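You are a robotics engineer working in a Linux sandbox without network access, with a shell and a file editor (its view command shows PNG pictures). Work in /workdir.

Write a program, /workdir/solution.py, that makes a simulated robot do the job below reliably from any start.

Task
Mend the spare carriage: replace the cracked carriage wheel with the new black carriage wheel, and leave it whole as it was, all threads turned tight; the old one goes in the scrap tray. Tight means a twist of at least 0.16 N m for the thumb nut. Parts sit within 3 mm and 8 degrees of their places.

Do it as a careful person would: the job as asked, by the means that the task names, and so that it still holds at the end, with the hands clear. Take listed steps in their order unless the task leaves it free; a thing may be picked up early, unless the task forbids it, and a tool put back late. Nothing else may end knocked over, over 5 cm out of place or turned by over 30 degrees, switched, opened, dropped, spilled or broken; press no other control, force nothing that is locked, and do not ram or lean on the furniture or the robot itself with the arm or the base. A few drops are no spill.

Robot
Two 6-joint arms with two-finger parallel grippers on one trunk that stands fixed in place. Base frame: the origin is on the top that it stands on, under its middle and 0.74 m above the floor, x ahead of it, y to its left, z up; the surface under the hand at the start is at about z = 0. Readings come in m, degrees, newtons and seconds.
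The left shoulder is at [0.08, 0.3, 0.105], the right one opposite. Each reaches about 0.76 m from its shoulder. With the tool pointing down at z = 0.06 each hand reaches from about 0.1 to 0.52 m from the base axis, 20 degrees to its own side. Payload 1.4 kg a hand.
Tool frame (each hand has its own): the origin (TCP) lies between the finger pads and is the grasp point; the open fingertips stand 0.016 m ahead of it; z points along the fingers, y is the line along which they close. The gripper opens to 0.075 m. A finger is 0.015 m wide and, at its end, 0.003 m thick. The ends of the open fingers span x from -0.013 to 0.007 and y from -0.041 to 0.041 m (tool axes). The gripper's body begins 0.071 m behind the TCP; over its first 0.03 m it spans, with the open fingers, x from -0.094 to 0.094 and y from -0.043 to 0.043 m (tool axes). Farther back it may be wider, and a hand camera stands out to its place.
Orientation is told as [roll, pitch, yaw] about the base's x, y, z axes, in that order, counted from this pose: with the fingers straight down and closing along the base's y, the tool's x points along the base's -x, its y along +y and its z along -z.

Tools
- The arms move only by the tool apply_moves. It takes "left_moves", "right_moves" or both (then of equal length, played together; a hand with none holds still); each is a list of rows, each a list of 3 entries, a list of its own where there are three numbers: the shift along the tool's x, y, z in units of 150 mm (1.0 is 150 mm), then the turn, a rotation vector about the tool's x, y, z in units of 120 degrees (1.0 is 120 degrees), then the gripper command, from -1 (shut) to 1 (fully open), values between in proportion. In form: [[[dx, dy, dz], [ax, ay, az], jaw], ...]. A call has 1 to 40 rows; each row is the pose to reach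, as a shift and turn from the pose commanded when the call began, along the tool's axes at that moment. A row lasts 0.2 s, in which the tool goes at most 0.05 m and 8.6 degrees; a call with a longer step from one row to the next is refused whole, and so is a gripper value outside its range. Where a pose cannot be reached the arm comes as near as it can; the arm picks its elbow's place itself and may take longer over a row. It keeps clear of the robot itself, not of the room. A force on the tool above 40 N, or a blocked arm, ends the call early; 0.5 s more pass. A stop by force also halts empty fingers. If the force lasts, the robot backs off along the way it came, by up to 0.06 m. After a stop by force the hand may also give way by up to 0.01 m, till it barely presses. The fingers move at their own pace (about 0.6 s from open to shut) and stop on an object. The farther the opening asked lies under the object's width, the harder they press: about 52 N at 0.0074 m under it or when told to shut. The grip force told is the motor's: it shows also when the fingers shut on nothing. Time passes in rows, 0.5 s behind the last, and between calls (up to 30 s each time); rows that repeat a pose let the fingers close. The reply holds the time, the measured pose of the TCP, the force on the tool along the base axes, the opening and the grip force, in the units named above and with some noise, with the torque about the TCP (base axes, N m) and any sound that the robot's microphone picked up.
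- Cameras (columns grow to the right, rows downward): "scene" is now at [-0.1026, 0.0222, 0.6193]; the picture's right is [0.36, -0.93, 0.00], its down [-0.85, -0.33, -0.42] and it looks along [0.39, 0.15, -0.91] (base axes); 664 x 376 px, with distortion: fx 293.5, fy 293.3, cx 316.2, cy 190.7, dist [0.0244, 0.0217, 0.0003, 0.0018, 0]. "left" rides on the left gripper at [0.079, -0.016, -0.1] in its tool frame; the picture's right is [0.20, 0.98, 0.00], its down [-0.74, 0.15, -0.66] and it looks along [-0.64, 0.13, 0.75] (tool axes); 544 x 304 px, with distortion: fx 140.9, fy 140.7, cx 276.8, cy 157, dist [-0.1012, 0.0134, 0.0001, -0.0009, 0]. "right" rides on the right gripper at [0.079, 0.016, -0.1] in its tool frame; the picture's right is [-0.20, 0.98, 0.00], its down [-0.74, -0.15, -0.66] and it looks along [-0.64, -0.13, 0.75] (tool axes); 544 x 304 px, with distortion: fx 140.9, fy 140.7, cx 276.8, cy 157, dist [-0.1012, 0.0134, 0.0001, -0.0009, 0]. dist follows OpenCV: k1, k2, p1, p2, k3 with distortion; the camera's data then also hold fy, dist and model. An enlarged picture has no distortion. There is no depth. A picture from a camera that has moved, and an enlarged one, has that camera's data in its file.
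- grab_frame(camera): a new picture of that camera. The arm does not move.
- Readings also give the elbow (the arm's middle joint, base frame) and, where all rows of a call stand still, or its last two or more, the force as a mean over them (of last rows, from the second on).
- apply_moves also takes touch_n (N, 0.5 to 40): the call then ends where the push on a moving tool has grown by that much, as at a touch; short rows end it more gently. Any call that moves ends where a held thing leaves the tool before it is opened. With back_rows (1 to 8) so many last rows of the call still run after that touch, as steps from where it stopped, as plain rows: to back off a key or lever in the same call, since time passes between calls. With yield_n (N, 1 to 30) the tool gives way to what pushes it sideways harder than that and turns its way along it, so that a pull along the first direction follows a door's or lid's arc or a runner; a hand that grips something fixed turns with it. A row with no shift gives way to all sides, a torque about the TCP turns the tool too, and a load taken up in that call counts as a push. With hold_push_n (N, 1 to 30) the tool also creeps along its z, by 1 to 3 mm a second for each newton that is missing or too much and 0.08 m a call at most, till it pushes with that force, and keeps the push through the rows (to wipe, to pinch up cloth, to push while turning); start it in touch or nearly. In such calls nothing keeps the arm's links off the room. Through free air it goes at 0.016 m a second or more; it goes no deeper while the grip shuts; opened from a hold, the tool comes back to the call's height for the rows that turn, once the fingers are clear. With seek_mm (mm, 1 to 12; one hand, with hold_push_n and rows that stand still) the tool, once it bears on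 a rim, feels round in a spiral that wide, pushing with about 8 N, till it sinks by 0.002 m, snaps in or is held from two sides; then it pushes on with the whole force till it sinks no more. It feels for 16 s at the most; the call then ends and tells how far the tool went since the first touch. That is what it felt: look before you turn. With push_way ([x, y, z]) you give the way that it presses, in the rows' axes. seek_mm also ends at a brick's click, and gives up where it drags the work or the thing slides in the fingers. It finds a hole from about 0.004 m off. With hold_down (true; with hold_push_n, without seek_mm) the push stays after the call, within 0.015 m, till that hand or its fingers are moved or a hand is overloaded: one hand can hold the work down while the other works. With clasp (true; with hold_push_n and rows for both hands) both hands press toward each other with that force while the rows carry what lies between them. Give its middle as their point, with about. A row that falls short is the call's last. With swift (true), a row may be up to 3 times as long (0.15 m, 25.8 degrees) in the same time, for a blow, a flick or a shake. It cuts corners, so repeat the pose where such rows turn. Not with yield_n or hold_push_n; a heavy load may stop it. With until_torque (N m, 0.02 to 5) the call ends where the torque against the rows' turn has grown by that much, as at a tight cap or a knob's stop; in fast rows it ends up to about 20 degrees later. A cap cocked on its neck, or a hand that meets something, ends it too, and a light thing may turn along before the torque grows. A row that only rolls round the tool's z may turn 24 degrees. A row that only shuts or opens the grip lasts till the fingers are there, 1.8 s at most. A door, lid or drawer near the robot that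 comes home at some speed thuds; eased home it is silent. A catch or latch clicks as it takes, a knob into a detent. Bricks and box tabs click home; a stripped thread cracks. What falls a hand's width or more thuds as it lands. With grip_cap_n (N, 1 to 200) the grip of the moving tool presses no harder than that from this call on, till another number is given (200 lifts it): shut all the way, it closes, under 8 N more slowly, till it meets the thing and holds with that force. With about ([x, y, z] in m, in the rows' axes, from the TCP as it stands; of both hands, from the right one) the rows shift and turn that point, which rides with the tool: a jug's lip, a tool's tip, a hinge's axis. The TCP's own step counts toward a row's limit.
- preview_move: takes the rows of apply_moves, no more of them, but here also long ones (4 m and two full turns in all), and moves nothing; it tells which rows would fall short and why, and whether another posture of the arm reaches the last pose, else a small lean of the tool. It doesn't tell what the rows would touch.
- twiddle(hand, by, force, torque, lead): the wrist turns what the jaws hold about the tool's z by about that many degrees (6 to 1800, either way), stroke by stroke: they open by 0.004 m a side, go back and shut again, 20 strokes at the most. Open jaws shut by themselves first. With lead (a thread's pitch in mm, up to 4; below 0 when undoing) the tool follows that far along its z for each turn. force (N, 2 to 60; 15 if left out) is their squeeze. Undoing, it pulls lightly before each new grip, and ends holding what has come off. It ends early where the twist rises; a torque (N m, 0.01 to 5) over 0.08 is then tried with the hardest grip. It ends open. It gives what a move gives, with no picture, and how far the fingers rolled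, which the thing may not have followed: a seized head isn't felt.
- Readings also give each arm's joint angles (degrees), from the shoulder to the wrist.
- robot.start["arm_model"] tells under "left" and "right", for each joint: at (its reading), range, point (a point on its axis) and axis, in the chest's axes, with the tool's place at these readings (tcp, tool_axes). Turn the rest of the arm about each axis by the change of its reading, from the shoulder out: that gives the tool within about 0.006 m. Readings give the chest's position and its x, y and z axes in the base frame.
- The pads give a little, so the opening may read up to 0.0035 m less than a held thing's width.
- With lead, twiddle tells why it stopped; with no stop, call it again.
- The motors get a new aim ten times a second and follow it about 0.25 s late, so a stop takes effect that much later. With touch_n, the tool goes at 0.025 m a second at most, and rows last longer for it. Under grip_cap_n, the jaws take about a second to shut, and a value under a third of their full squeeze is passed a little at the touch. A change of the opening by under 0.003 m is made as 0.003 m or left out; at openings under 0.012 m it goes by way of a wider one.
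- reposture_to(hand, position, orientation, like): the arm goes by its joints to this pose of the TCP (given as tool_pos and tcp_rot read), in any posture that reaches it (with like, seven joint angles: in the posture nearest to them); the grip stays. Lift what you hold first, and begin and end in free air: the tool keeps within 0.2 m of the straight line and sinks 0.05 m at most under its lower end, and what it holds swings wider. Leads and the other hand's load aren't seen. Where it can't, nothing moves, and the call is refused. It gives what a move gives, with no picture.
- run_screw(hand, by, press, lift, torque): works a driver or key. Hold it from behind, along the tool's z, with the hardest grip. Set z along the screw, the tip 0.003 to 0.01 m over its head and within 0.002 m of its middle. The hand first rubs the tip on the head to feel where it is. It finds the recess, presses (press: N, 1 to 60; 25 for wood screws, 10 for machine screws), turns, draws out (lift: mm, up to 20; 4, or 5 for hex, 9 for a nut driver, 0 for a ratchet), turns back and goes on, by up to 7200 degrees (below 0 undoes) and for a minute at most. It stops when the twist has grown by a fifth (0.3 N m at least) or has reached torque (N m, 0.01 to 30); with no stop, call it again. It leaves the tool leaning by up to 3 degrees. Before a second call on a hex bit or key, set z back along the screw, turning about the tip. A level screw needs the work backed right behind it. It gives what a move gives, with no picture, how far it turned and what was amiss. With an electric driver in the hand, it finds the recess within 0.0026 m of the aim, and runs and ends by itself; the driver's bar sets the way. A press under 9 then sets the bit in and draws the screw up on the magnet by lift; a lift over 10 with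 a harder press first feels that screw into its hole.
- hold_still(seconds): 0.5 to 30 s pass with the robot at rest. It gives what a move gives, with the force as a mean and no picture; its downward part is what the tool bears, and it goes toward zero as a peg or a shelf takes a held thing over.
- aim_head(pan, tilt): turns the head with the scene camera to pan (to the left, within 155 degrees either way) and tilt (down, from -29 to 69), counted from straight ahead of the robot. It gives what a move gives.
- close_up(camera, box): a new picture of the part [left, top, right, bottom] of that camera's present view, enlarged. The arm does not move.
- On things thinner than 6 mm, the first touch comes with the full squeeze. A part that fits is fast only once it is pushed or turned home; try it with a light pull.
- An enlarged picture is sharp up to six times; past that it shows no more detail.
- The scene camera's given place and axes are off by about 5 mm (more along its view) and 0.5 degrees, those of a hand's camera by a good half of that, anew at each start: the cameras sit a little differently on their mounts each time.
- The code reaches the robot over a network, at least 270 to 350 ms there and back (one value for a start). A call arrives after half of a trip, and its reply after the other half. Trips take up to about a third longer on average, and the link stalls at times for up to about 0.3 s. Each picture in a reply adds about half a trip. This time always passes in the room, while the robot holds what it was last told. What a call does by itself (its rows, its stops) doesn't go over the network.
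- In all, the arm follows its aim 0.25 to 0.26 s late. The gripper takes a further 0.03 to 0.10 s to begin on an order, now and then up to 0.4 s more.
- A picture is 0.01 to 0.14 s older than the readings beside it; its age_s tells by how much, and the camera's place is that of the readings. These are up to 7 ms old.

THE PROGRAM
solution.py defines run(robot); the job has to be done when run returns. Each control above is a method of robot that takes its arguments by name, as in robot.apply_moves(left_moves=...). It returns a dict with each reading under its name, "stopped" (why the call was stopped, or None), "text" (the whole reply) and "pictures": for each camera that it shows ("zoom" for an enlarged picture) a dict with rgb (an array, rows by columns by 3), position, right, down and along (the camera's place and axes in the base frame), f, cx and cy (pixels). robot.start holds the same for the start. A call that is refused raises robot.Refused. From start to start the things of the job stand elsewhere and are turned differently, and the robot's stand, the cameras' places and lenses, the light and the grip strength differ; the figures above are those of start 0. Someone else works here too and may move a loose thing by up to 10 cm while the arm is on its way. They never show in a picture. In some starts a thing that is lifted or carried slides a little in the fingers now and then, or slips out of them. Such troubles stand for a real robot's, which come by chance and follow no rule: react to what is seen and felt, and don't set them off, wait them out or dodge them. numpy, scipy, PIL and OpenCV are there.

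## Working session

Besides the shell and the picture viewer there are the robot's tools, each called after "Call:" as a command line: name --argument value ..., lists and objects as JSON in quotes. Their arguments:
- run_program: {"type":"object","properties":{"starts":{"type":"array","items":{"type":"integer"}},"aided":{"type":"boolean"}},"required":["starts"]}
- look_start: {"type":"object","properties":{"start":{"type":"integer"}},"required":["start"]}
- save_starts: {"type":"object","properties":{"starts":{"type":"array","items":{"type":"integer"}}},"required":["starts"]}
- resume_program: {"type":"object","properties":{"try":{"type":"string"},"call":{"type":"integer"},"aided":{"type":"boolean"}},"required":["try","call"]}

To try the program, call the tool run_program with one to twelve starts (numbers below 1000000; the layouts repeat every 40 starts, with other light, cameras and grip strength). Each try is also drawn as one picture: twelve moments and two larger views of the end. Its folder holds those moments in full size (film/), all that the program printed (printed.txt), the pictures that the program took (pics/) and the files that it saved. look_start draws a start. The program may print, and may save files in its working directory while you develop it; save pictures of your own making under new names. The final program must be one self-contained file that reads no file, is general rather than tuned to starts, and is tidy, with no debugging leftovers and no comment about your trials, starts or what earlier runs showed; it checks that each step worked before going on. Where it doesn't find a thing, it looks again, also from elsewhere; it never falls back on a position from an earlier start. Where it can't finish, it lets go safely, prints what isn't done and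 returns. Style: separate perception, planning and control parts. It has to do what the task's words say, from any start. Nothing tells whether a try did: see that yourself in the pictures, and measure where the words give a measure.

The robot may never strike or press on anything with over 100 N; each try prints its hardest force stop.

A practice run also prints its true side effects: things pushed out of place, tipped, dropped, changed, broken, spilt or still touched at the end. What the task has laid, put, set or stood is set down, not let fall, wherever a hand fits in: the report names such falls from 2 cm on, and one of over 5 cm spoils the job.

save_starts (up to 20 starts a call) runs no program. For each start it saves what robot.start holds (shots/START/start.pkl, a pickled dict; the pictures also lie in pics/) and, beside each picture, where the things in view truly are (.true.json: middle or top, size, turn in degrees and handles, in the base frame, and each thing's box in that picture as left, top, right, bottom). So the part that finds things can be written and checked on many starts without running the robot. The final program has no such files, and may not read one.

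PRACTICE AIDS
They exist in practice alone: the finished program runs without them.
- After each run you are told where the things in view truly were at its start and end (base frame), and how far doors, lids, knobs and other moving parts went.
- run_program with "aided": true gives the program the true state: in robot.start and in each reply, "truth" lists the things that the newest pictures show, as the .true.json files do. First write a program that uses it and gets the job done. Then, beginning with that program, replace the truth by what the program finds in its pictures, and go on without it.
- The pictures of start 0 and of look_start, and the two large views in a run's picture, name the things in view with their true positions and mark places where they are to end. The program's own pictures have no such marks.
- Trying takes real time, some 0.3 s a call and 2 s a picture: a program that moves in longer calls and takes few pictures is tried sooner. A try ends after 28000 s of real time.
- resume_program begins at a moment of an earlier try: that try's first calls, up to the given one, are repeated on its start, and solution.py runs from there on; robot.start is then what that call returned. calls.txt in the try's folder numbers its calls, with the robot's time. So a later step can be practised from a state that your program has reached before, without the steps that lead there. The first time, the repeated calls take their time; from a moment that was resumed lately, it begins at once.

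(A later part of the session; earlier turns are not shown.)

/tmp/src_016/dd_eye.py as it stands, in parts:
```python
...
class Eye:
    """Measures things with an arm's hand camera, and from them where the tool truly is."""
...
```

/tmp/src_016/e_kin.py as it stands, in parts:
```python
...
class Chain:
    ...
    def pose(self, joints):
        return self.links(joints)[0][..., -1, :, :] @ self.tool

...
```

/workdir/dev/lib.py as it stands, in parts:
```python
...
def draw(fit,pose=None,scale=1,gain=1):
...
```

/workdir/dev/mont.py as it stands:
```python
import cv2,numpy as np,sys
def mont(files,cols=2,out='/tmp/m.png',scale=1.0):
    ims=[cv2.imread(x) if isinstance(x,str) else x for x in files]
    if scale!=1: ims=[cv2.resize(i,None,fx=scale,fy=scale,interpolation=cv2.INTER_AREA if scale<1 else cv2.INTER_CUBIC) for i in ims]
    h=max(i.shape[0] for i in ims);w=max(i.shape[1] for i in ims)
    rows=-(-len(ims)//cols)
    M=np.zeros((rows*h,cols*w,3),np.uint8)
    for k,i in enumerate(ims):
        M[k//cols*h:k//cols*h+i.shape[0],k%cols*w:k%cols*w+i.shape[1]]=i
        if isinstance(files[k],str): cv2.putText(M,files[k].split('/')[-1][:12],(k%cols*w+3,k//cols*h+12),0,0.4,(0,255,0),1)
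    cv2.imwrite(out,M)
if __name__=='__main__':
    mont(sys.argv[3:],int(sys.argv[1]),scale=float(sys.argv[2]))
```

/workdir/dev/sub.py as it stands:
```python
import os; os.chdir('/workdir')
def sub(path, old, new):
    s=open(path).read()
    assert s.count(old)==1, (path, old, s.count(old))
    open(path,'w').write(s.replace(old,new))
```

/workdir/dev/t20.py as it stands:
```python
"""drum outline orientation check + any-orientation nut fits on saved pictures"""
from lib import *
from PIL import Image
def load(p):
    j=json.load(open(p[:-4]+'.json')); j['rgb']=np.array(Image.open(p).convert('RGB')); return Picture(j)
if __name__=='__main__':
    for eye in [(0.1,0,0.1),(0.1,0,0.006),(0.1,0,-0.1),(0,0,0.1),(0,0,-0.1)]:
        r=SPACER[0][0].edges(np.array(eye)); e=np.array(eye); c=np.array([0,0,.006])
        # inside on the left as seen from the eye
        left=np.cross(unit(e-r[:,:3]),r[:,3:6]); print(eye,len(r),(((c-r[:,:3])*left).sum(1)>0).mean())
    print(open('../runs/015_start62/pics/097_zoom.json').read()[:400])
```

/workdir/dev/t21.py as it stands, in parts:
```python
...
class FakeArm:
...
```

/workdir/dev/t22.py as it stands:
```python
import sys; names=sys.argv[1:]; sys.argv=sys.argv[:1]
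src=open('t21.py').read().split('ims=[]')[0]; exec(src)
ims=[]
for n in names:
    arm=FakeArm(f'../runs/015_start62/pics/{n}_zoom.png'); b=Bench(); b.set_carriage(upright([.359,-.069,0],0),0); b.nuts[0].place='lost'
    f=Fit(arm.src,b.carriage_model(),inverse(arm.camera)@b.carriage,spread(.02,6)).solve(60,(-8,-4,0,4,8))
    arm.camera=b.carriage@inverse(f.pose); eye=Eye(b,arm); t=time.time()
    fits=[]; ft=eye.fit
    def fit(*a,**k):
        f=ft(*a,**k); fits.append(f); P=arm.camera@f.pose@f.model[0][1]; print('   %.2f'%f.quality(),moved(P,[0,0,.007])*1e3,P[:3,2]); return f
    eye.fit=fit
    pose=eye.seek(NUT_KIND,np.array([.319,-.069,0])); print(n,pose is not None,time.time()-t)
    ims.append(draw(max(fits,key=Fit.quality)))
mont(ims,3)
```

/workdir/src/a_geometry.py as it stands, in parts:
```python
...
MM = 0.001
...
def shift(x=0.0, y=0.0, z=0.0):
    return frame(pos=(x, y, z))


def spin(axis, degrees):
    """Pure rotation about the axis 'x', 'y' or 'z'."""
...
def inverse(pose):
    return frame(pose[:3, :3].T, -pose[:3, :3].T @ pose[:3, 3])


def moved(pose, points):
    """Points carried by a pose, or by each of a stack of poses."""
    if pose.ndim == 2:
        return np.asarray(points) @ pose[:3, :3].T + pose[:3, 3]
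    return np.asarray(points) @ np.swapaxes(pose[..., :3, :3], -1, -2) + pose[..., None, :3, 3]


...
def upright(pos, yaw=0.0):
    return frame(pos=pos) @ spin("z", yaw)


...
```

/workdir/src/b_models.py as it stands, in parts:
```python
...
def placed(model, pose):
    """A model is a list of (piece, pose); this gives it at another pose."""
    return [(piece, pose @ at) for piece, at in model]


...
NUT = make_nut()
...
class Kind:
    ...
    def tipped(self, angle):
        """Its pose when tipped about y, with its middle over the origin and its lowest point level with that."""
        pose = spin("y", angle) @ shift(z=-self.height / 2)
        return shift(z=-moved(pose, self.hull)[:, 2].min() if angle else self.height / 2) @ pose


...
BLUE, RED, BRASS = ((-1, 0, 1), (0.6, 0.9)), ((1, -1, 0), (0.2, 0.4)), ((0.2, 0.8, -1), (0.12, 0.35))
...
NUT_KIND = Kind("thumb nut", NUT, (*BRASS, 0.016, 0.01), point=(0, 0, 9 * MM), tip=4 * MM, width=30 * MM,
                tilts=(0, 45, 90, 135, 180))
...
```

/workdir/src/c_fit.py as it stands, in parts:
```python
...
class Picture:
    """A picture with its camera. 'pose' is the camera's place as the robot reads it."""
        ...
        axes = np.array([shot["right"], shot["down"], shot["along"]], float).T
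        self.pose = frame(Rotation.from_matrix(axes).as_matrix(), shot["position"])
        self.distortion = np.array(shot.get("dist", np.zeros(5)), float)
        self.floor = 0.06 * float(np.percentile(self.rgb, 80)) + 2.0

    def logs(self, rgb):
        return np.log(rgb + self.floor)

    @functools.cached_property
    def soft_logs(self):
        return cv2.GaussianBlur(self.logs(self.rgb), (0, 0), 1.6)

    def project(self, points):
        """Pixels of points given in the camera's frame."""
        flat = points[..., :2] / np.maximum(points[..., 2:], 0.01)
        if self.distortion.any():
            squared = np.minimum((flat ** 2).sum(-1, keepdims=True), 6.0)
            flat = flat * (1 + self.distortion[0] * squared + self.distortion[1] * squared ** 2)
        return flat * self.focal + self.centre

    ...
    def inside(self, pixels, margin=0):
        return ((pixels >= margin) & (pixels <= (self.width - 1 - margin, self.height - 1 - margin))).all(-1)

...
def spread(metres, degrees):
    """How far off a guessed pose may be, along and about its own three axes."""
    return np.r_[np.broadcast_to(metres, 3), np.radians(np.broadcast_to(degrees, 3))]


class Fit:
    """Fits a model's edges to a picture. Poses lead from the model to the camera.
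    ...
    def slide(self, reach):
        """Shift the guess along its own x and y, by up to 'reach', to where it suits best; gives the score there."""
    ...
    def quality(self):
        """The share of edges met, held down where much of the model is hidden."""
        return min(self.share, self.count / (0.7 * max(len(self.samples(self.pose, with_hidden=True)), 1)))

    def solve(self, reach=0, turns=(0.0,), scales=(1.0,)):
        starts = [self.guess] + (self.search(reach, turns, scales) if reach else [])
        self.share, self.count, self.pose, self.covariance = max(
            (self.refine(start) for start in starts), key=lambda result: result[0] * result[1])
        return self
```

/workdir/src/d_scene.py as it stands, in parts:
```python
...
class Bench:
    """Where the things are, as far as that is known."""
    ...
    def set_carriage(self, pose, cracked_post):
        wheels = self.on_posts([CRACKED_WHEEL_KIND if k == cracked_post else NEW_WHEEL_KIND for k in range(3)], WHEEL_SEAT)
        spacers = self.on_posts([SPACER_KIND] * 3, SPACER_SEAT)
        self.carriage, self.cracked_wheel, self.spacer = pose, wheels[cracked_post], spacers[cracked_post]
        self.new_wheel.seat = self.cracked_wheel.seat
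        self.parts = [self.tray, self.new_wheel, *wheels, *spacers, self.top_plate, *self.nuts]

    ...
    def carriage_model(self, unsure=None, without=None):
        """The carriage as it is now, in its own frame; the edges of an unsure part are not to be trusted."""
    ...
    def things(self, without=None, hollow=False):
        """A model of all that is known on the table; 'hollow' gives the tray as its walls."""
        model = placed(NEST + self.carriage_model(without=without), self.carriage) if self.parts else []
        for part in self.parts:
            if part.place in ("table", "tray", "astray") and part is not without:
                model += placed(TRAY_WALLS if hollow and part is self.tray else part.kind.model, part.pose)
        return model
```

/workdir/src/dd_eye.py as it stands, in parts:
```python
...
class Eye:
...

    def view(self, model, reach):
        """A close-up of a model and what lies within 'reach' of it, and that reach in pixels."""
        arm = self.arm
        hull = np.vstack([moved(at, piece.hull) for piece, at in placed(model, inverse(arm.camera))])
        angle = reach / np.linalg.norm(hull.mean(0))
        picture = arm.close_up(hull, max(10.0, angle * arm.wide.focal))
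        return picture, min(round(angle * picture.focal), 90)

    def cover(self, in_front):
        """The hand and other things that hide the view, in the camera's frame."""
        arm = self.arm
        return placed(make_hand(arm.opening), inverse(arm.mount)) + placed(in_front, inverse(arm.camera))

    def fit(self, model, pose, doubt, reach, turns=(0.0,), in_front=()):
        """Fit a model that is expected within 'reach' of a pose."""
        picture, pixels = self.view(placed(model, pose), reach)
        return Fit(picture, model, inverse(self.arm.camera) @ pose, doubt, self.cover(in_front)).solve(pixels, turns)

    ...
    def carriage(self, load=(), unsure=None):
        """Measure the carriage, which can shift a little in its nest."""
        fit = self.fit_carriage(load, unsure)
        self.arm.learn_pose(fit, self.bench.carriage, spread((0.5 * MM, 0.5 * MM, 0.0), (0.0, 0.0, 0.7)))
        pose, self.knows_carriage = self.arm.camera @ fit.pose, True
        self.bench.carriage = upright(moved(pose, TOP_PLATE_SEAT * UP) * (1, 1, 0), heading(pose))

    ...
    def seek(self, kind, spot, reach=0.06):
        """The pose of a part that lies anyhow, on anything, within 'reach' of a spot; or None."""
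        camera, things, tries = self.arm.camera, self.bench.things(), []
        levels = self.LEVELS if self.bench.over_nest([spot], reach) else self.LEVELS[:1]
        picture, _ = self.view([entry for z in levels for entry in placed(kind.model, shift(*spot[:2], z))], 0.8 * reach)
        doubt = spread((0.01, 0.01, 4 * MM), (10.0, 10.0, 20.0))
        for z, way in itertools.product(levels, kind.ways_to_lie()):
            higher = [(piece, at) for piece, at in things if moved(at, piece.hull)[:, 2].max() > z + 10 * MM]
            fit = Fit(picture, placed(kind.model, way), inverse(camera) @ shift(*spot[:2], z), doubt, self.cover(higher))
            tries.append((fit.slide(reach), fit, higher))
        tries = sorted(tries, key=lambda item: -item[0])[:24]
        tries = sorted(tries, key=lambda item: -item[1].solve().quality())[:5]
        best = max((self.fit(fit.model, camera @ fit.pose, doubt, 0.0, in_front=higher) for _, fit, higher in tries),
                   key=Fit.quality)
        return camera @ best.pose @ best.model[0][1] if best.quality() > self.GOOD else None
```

View /tmp/m.png

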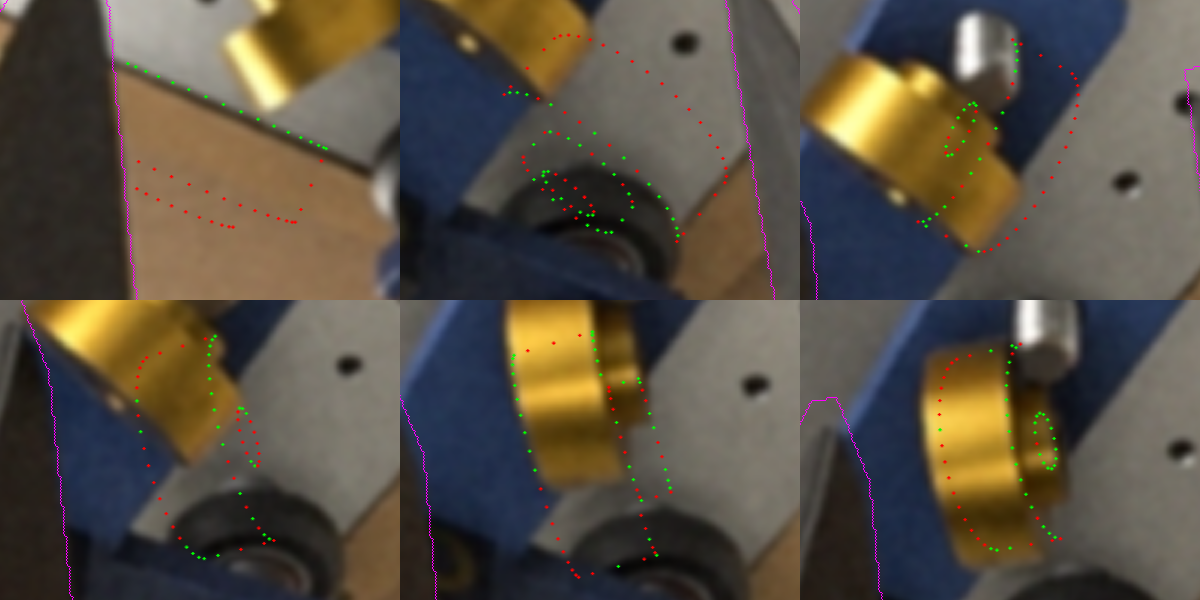

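```bash
cd /workdir/dev && cat > t24.py <<'EOF'
import sys; sys.argv=sys.argv[:1]
src=open('t21.py').read().split('ims=[]')[0]; exec(src)
ims=[]
n='141'
arm=FakeArm(f'../runs/015_start62/pics/{n}_zoom.png'); b=Bench(); b.set_carriage(upright([.359,-.069,0],0),0); b.nuts[0].place='lost'
f=Fit(arm.src,b.carriage_model(),inverse(arm.camera)@b.carriage,spread(.02,6)).solve(60,(-8,-4,0,4,8)); ims.append(draw(f))
arm.camera=b.carriage@inverse(f.pose); eye=Eye(b,arm)
pic,_=eye.view(placed(NUT,shift(.333,-.069,.05)),.048)
doubt = spread((0.01, 0.01, 4 * MM), (10.0, 10.0, 20.0))
for yaw in (-60,-30):
    f=Fit(pic,placed(NUT,spin('z',yaw)@NUT_KIND.tipped(90)),inverse(arm.camera)@shift(.333,-.066,.052),doubt,eye.cover([])); ims.append(draw(f)); print(f.slide(.002)); s=f.slide(.01); f.solve(); print(s,f.quality()); ims.append(draw(f))
mont(ims,3)
EOF
python3 t24.py
```

```text
0.5148345
0.56201774 0.32142857142857145
0.5637259
0.7034778 0.26744186046511625
```

View /tmp/m.png

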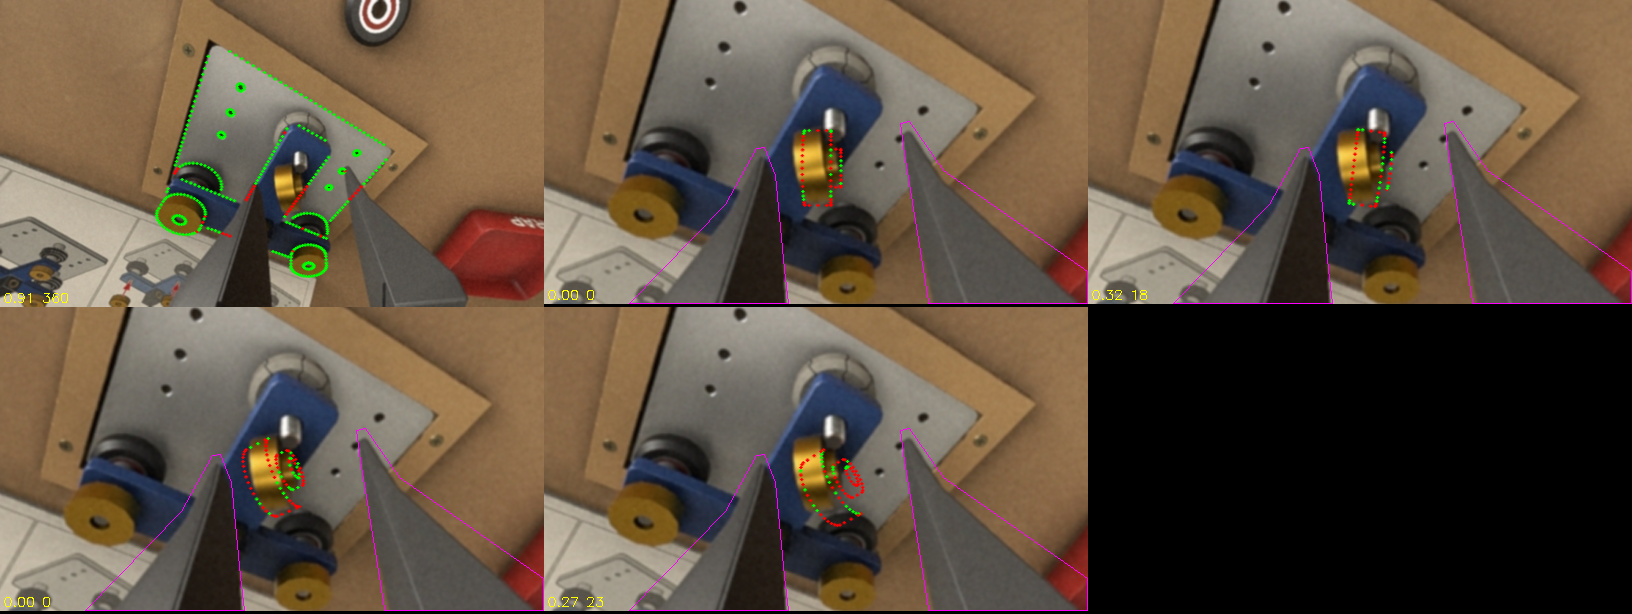

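```bash
cd /workdir/dev && cat > t25.py <<'EOF'
from lib import *
ims=[]
for s in range(40):
    st=pickle.load(open(f'../shots/{s}/start.pkl','rb')); out=[]
    for c in ('left','right'):
        p=Picture(st['pictures'][c]); L=p.logs(p.rgb); v=L@(0.2,0.8,-1)
        T=json.load(open(f'../shots/{s}/pics/000_{c}.true.json'))['things']
        pts=np.array([(x,y,0) for x in np.arange(.15,.45,.01) for y in np.arange(-.4,.4,.01)]); q=moved(inverse(p.pose),pts); px=p.project(q); ok=p.inside(px)&(q[:,2]>.1)
        tv=v[px[ok,1].astype(int),px[ok,0].astype(int)]
        nb=[np.percentile(v[t['box'][1]:t['box'][3],t['box'][0]:t['box'][2]],70) for t in T if t['name']=='thumb nut' and 'box' in t and t['box'][2]-t['box'][0]>7 and t['box'][3]-t['box'][1]>7]
        out.append('%s tab %.2f/%.2f all %.2f/%.2f nut %s'%(c[0],np.median(tv),np.percentile(tv,90),np.median(v),np.percentile(v,90),np.round(nb,2)))
    print(s,' | '.join(out))
EOF
python3 t25.py 2>&1 | head -42
```

```text
Traceback (most recent call last):
  File "/workdir/dev/t25.py", line 10, in <module>
    nb=[np.percentile(v[t['box'][1]:t['box'][3],t['box'][0]:t['box'][2]],70) for t in T if t['name']=='thumb nut' and 'box' in t and t['box'][2]-t['box'][0]>7 and t['box'][3]-t['box'][1]>7]
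        ~~~~~~~~~~~~~^^^^^^^^^^^^^^^^^^^^^^^^^^^^^^^^^^^^^^^^^^^^^^^^^^^^^^^
IndexError: index -1 is out of bounds for axis 0 with size 0
```

```bash
cd /workdir/dev && sed -i "s/and t\['box'\]\[2\]-t\['box'\]\[0\]>7 and/and min(t['box'])>=0 and t['box'][2]<544 and t['box'][3]<304 and t['box'][2]-t['box'][0]>7 and/" t25.py && python3 t25.py 2>&1 | head -42
```

```text
0 l tab 0.33/0.37 all 0.12/0.35 nut [] | r tab 0.34/0.39 all 0.12/0.37 nut [0.96]
1 l tab 0.24/0.27 all 0.04/0.27 nut [] | r tab 0.26/0.32 all 0.07/0.29 nut [0.81 0.89]
2 l tab 0.24/0.29 all 0.05/0.28 nut [0.16 0.09] | r tab 0.24/0.29 all 0.07/0.28 nut [0.88 0.82]
3 l tab 0.32/0.35 all 0.11/0.35 nut [] | r tab 0.31/0.37 all 0.09/0.33 nut [0.93]
4 l tab 0.37/0.42 all 0.14/0.40 nut [1.06 0.72 1.  ] | r tab 0.38/0.41 all 0.13/0.39 nut []
5 l tab 0.34/0.39 all 0.15/0.36 nut [0.92 0.88 0.88] | r tab 0.31/0.33 all 0.07/0.32 nut [0.55 0.7 ]
6 l tab 0.29/0.33 all 0.08/0.31 nut [] | r tab 0.26/0.33 all 0.10/0.31 nut [0.93 0.88]
7 l tab 0.33/0.34 all 0.26/0.34 nut [0.42 0.86] | r tab 0.32/0.34 all 0.08/0.33 nut []
8 l tab 0.35/0.40 all 0.16/0.37 nut [0.94 0.87 0.88] | r tab 0.33/0.35 all 0.10/0.35 nut [0.57 0.72]
9 l tab 0.27/0.32 all 0.06/0.31 nut [0.92 0.55 0.87] | r tab 0.34/0.37 all 0.10/0.35 nut []
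10 l tab 0.24/0.29 all 0.03/0.28 nut [] | r tab 0.29/0.32 all 0.08/0.30 nut [0.92]
11 l tab 0.28/0.33 all 0.13/0.31 nut [0.91 0.82 0.77] | r tab 0.31/0.32 all 0.07/0.32 nut []
12 l tab 0.18/0.39 all 0.11/0.36 nut [0.98 0.95 0.95] | r tab 0.22/0.38 all 0.13/0.36 nut []
13 l tab 0.33/0.38 all 0.15/0.36 nut [1.01 0.4  0.95] | r tab 0.33/0.36 all 0.09/0.35 nut []
14 l tab 0.31/0.36 all 0.12/0.34 nut [1.03 0.98] | r tab 0.30/0.33 all 0.08/0.32 nut []
15 l tab 0.32/0.35 all 0.12/0.35 nut [] | r tab 0.31/0.37 all 0.12/0.33 nut [0.98]
16 l tab 0.36/0.41 all 0.20/0.39 nut [0.93] | r tab 0.34/0.37 all 0.12/0.36 nut [0.71 0.87]
17 l tab 0.26/0.30 all 0.20/0.29 nut [0.91 0.86 0.94] | r tab 0.28/0.30 all 0.05/0.29 nut []
18 l tab 0.31/0.34 all 0.10/0.32 nut [] | r tab 0.29/0.32 all 0.10/0.31 nut [0.95 0.84]
19 l tab 0.30/0.32 all 0.23/0.32 nut [0.88] | r tab 0.32/0.33 all 0.09/0.33 nut []
20 l tab 0.32/0.38 all 0.12/0.36 nut [0.96 0.88 0.95] | r tab 0.34/0.36 all 0.07/0.35 nut []
21 l tab 0.35/0.39 all 0.15/0.39 nut [] | r tab 0.29/0.36 all 0.12/0.31 nut [0.87 0.95]
22 l tab 0.34/0.38 all 0.13/0.38 nut [] | r tab 0.38/0.43 all 0.17/0.39 nut [0.91 1.04]
23 l tab 0.32/0.38 all 0.12/0.38 nut [0.96] | r tab 0.34/0.36 all 0.09/0.36 nut []
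24 l tab 0.29/0.33 all 0.14/0.31 nut [0.95 0.28 0.89] | r tab 0.33/0.36 all 0.07/0.34 nut []
25 l tab 0.37/0.44 all 0.20/0.40 nut [1.02 0.95 0.93] | r tab 0.38/0.40 all 0.15/0.40 nut []
26 l tab 0.32/0.40 all 0.10/0.36 nut [0.96 0.88 0.98] | r tab 0.35/0.38 all 0.08/0.37 nut []
27 l tab 0.31/0.36 all 0.19/0.34 nut [1.   0.88 0.95] | r tab 0.33/0.35 all 0.08/0.35 nut []
28 l tab 0.35/0.43 all 0.14/0.40 nut [1.03 0.52 0.98] | r tab 0.36/0.39 all 0.11/0.38 nut []
29 l tab 0.35/0.38 all 0.18/0.37 nut [0.89 0.92] | r tab 0.38/0.41 all 0.17/0.39 nut []
30 l tab 0.31/0.36 all 0.15/0.33 nut [0.94 0.69 0.92] | r tab 0.31/0.34 all 0.07/0.33 nut []
31 l tab 0.31/0.37 all 0.26/0.34 nut [0.97 0.53 0.93] | r tab 0.31/0.33 all 0.09/0.32 nut []
32 l tab 0.34/0.39 all 0.12/0.37 nut [1.02 0.33 0.95] | r tab 0.31/0.33 all 0.09/0.33 nut []
33 l tab 0.33/0.36 all 0.10/0.36 nut [] | r tab 0.33/0.36 all 0.10/0.34 nut [0.98]
34 l tab 0.37/0.40 all 0.22/0.39 nut [0.98 0.92] | r tab 0.39/0.41 all 0.17/0.41 nut [0.73 0.86]
35 l tab 0.34/0.39 all 0.15/0.39 nut [] | r tab 0.36/0.41 all 0.14/0.37 nut [0.87 0.99]
36 l tab 0.31/0.34 all 0.15/0.34 nut [0.93 0.19 0.8 ] | r tab 0.33/0.35 all 0.10/0.35 nut []
37 l tab 0.32/0.40 all 0.10/0.36 nut [0.98 0.96 0.96] | r tab 0.34/0.36 all 0.09/0.35 nut [0.57 0.62]
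38 l tab 0.27/0.28 all 0.23/0.28 nut [0.76 0.79 0.89] | r tab 0.25/0.27 all 0.05/0.27 nut []
39 l tab 0.30/0.38 all 0.07/0.34 nut [0.98 0.92 0.91] | r tab 0.38/0.40 all 0.10/0.39 nut []
```

```bash
cd /workdir/dev && cat > /tmp/e4.py <<'EOF'
from sub import sub
C='src/c_fit.py'
sub(C,'''    @functools.cached_property
''','''    def keep_brass(self):
        """Blank all that is not brass, and subdue the shading of what is."""
        brass = np.clip((self.logs(self.rgb) @ np.float32(BRASS[0]) - 0.45) / 0.2, 0.0, 1.0)[..., None]
        shade = (self.rgb[..., 1:2] / 100.0 + 0.05) ** 0.5
        self.rgb = cv2.GaussianBlur(brass * shade * np.float32((160, 120, 20)) + (1 - brass) * np.float32((20, 20, 90)), (0, 0), 0.7)

    @functools.cached_property
''')
E='src/dd_eye.py'
sub(E,'''    def view(self, model, reach):''','''    def view(self, model, reach, brass=False):''')
sub(E,'''        return picture, min(round''','''        if brass:
            picture.keep_brass()
        return picture, min(round''')
sub(E,'''turns=(0.0,), in_front=()):
        """Fit a model that is expected within 'reach' of a pose."""
        picture, pixels = self.view(placed(model, pose), reach)''','''turns=(0.0,), in_front=(), brass=False):
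        """Fit a model that is expected within 'reach' of a pose."""
        picture, pixels = self.view(placed(model, pose), reach, brass)''')
sub(E,'''        camera, things, tries = self.arm.camera, self.bench.things(), []
''','''        camera, things, brass, tries = self.arm.camera, self.bench.things(), kind is NUT_KIND, []
''')
sub(E,'''shift(*spot[:2], z))], 0.8 * reach)''','''shift(*spot[:2], z))], 0.8 * reach, brass)''')
sub(E,'''doubt, 0.0, in_front=higher) for''','''doubt, 0.0, in_front=higher, brass=brass) for''')
EOF
PYTHONPATH=/workdir/dev python3 /tmp/e4.py; python3 t22.py 096 101 103 105 112 141
```

```text
   0.20 [ 328.72 -106.2    34.5 ] [ 0.59  0.8  -0.13]
   0.10 [ 350.58 -111.35   35.42] [ 0.33  0.63 -0.7 ]
   0.11 [330.54 -98.14  48.37] [ 0.38  0.92 -0.06]
   0.08 [ 339.33 -120.59   18.82] [-0.25  0.97 -0.01]
   0.09 [327.   -94.36  48.86] [ 0.36  0.71 -0.6 ]
096 False 5.114089488983154
   0.18 [354.74 -24.1   76.27] [0.65 0.05 0.76]
   0.14 [358.41 -23.63  76.77] [ 0.61 -0.12  0.78]
   0.13 [368.93 -10.9   48.73] [ 0.98  0.17 -0.05]
   0.10 [339.13 -38.74  77.58] [ 0.84 -0.54 -0.02]
   0.10 [353.11 -36.69  79.43] [-0.58 -0.05 -0.81]
101 False 5.108471632003784
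   0.16 [352.6  -35.01  75.61] [ 0.64 -0.47  0.6 ]
   0.14 [342.98 -34.09  65.09] [ 0.63 -0.77  0.08]
   0.07 [350.93 -41.05  79.49] [-0.67 -0.33 -0.67]
   0.11 [370.07 -15.34  48.62] [ 0.99 -0.16  0.04]
   0.08 [323.16 -68.07  77.52] [ 0.2   0.98 -0.06]
103 False 5.0648252964019775
   0.12 [324.47 -68.46  68.74] [-0.52  0.17 -0.84]
   0.07 [359.59 -41.01  78.73] [-0.57 -0.33 -0.75]
   0.16 [362.65 -33.32  76.66] [0.42 0.55 0.72]
   0.09 [324.92 -65.46  76.32] [0.01 1.   0.01]
   0.08 [350.75 -27.15  76.15] [ 0.56 -0.4   0.72]
105 False 4.944060325622559
   0.05 [318.51 -61.89  77.51] [-0.89  0.46  0.01]
   0.09 [355.07 -41.22  80.31] [-0.71 -0.2  -0.68]
   0.10 [353.94 -28.32  76.29] [ 0.68 -0.29  0.67]
   0.09 [357.69 -28.8   63.05] [0.56 0.36 0.75]
   0.05 [324.76 -52.06  65.68] [-0.13  0.99 -0.04]
112 False 5.306527614593506
   0.09 [357.91 -33.3   79.96] [-0.62 -0.03 -0.78]
   0.12 [324.95 -61.87  77.95] [-0.08 -0.63 -0.77]
   0.13 [314.14 -64.01  76.57] [-0.58  0.78 -0.25]
   0.08 [334.43 -56.98  65.98] [ 0.11 -0.63 -0.77]
   0.07 [356.39 -32.69  63.46] [ 0.66 -0.03  0.75]
141 False 5.247528791427612
```

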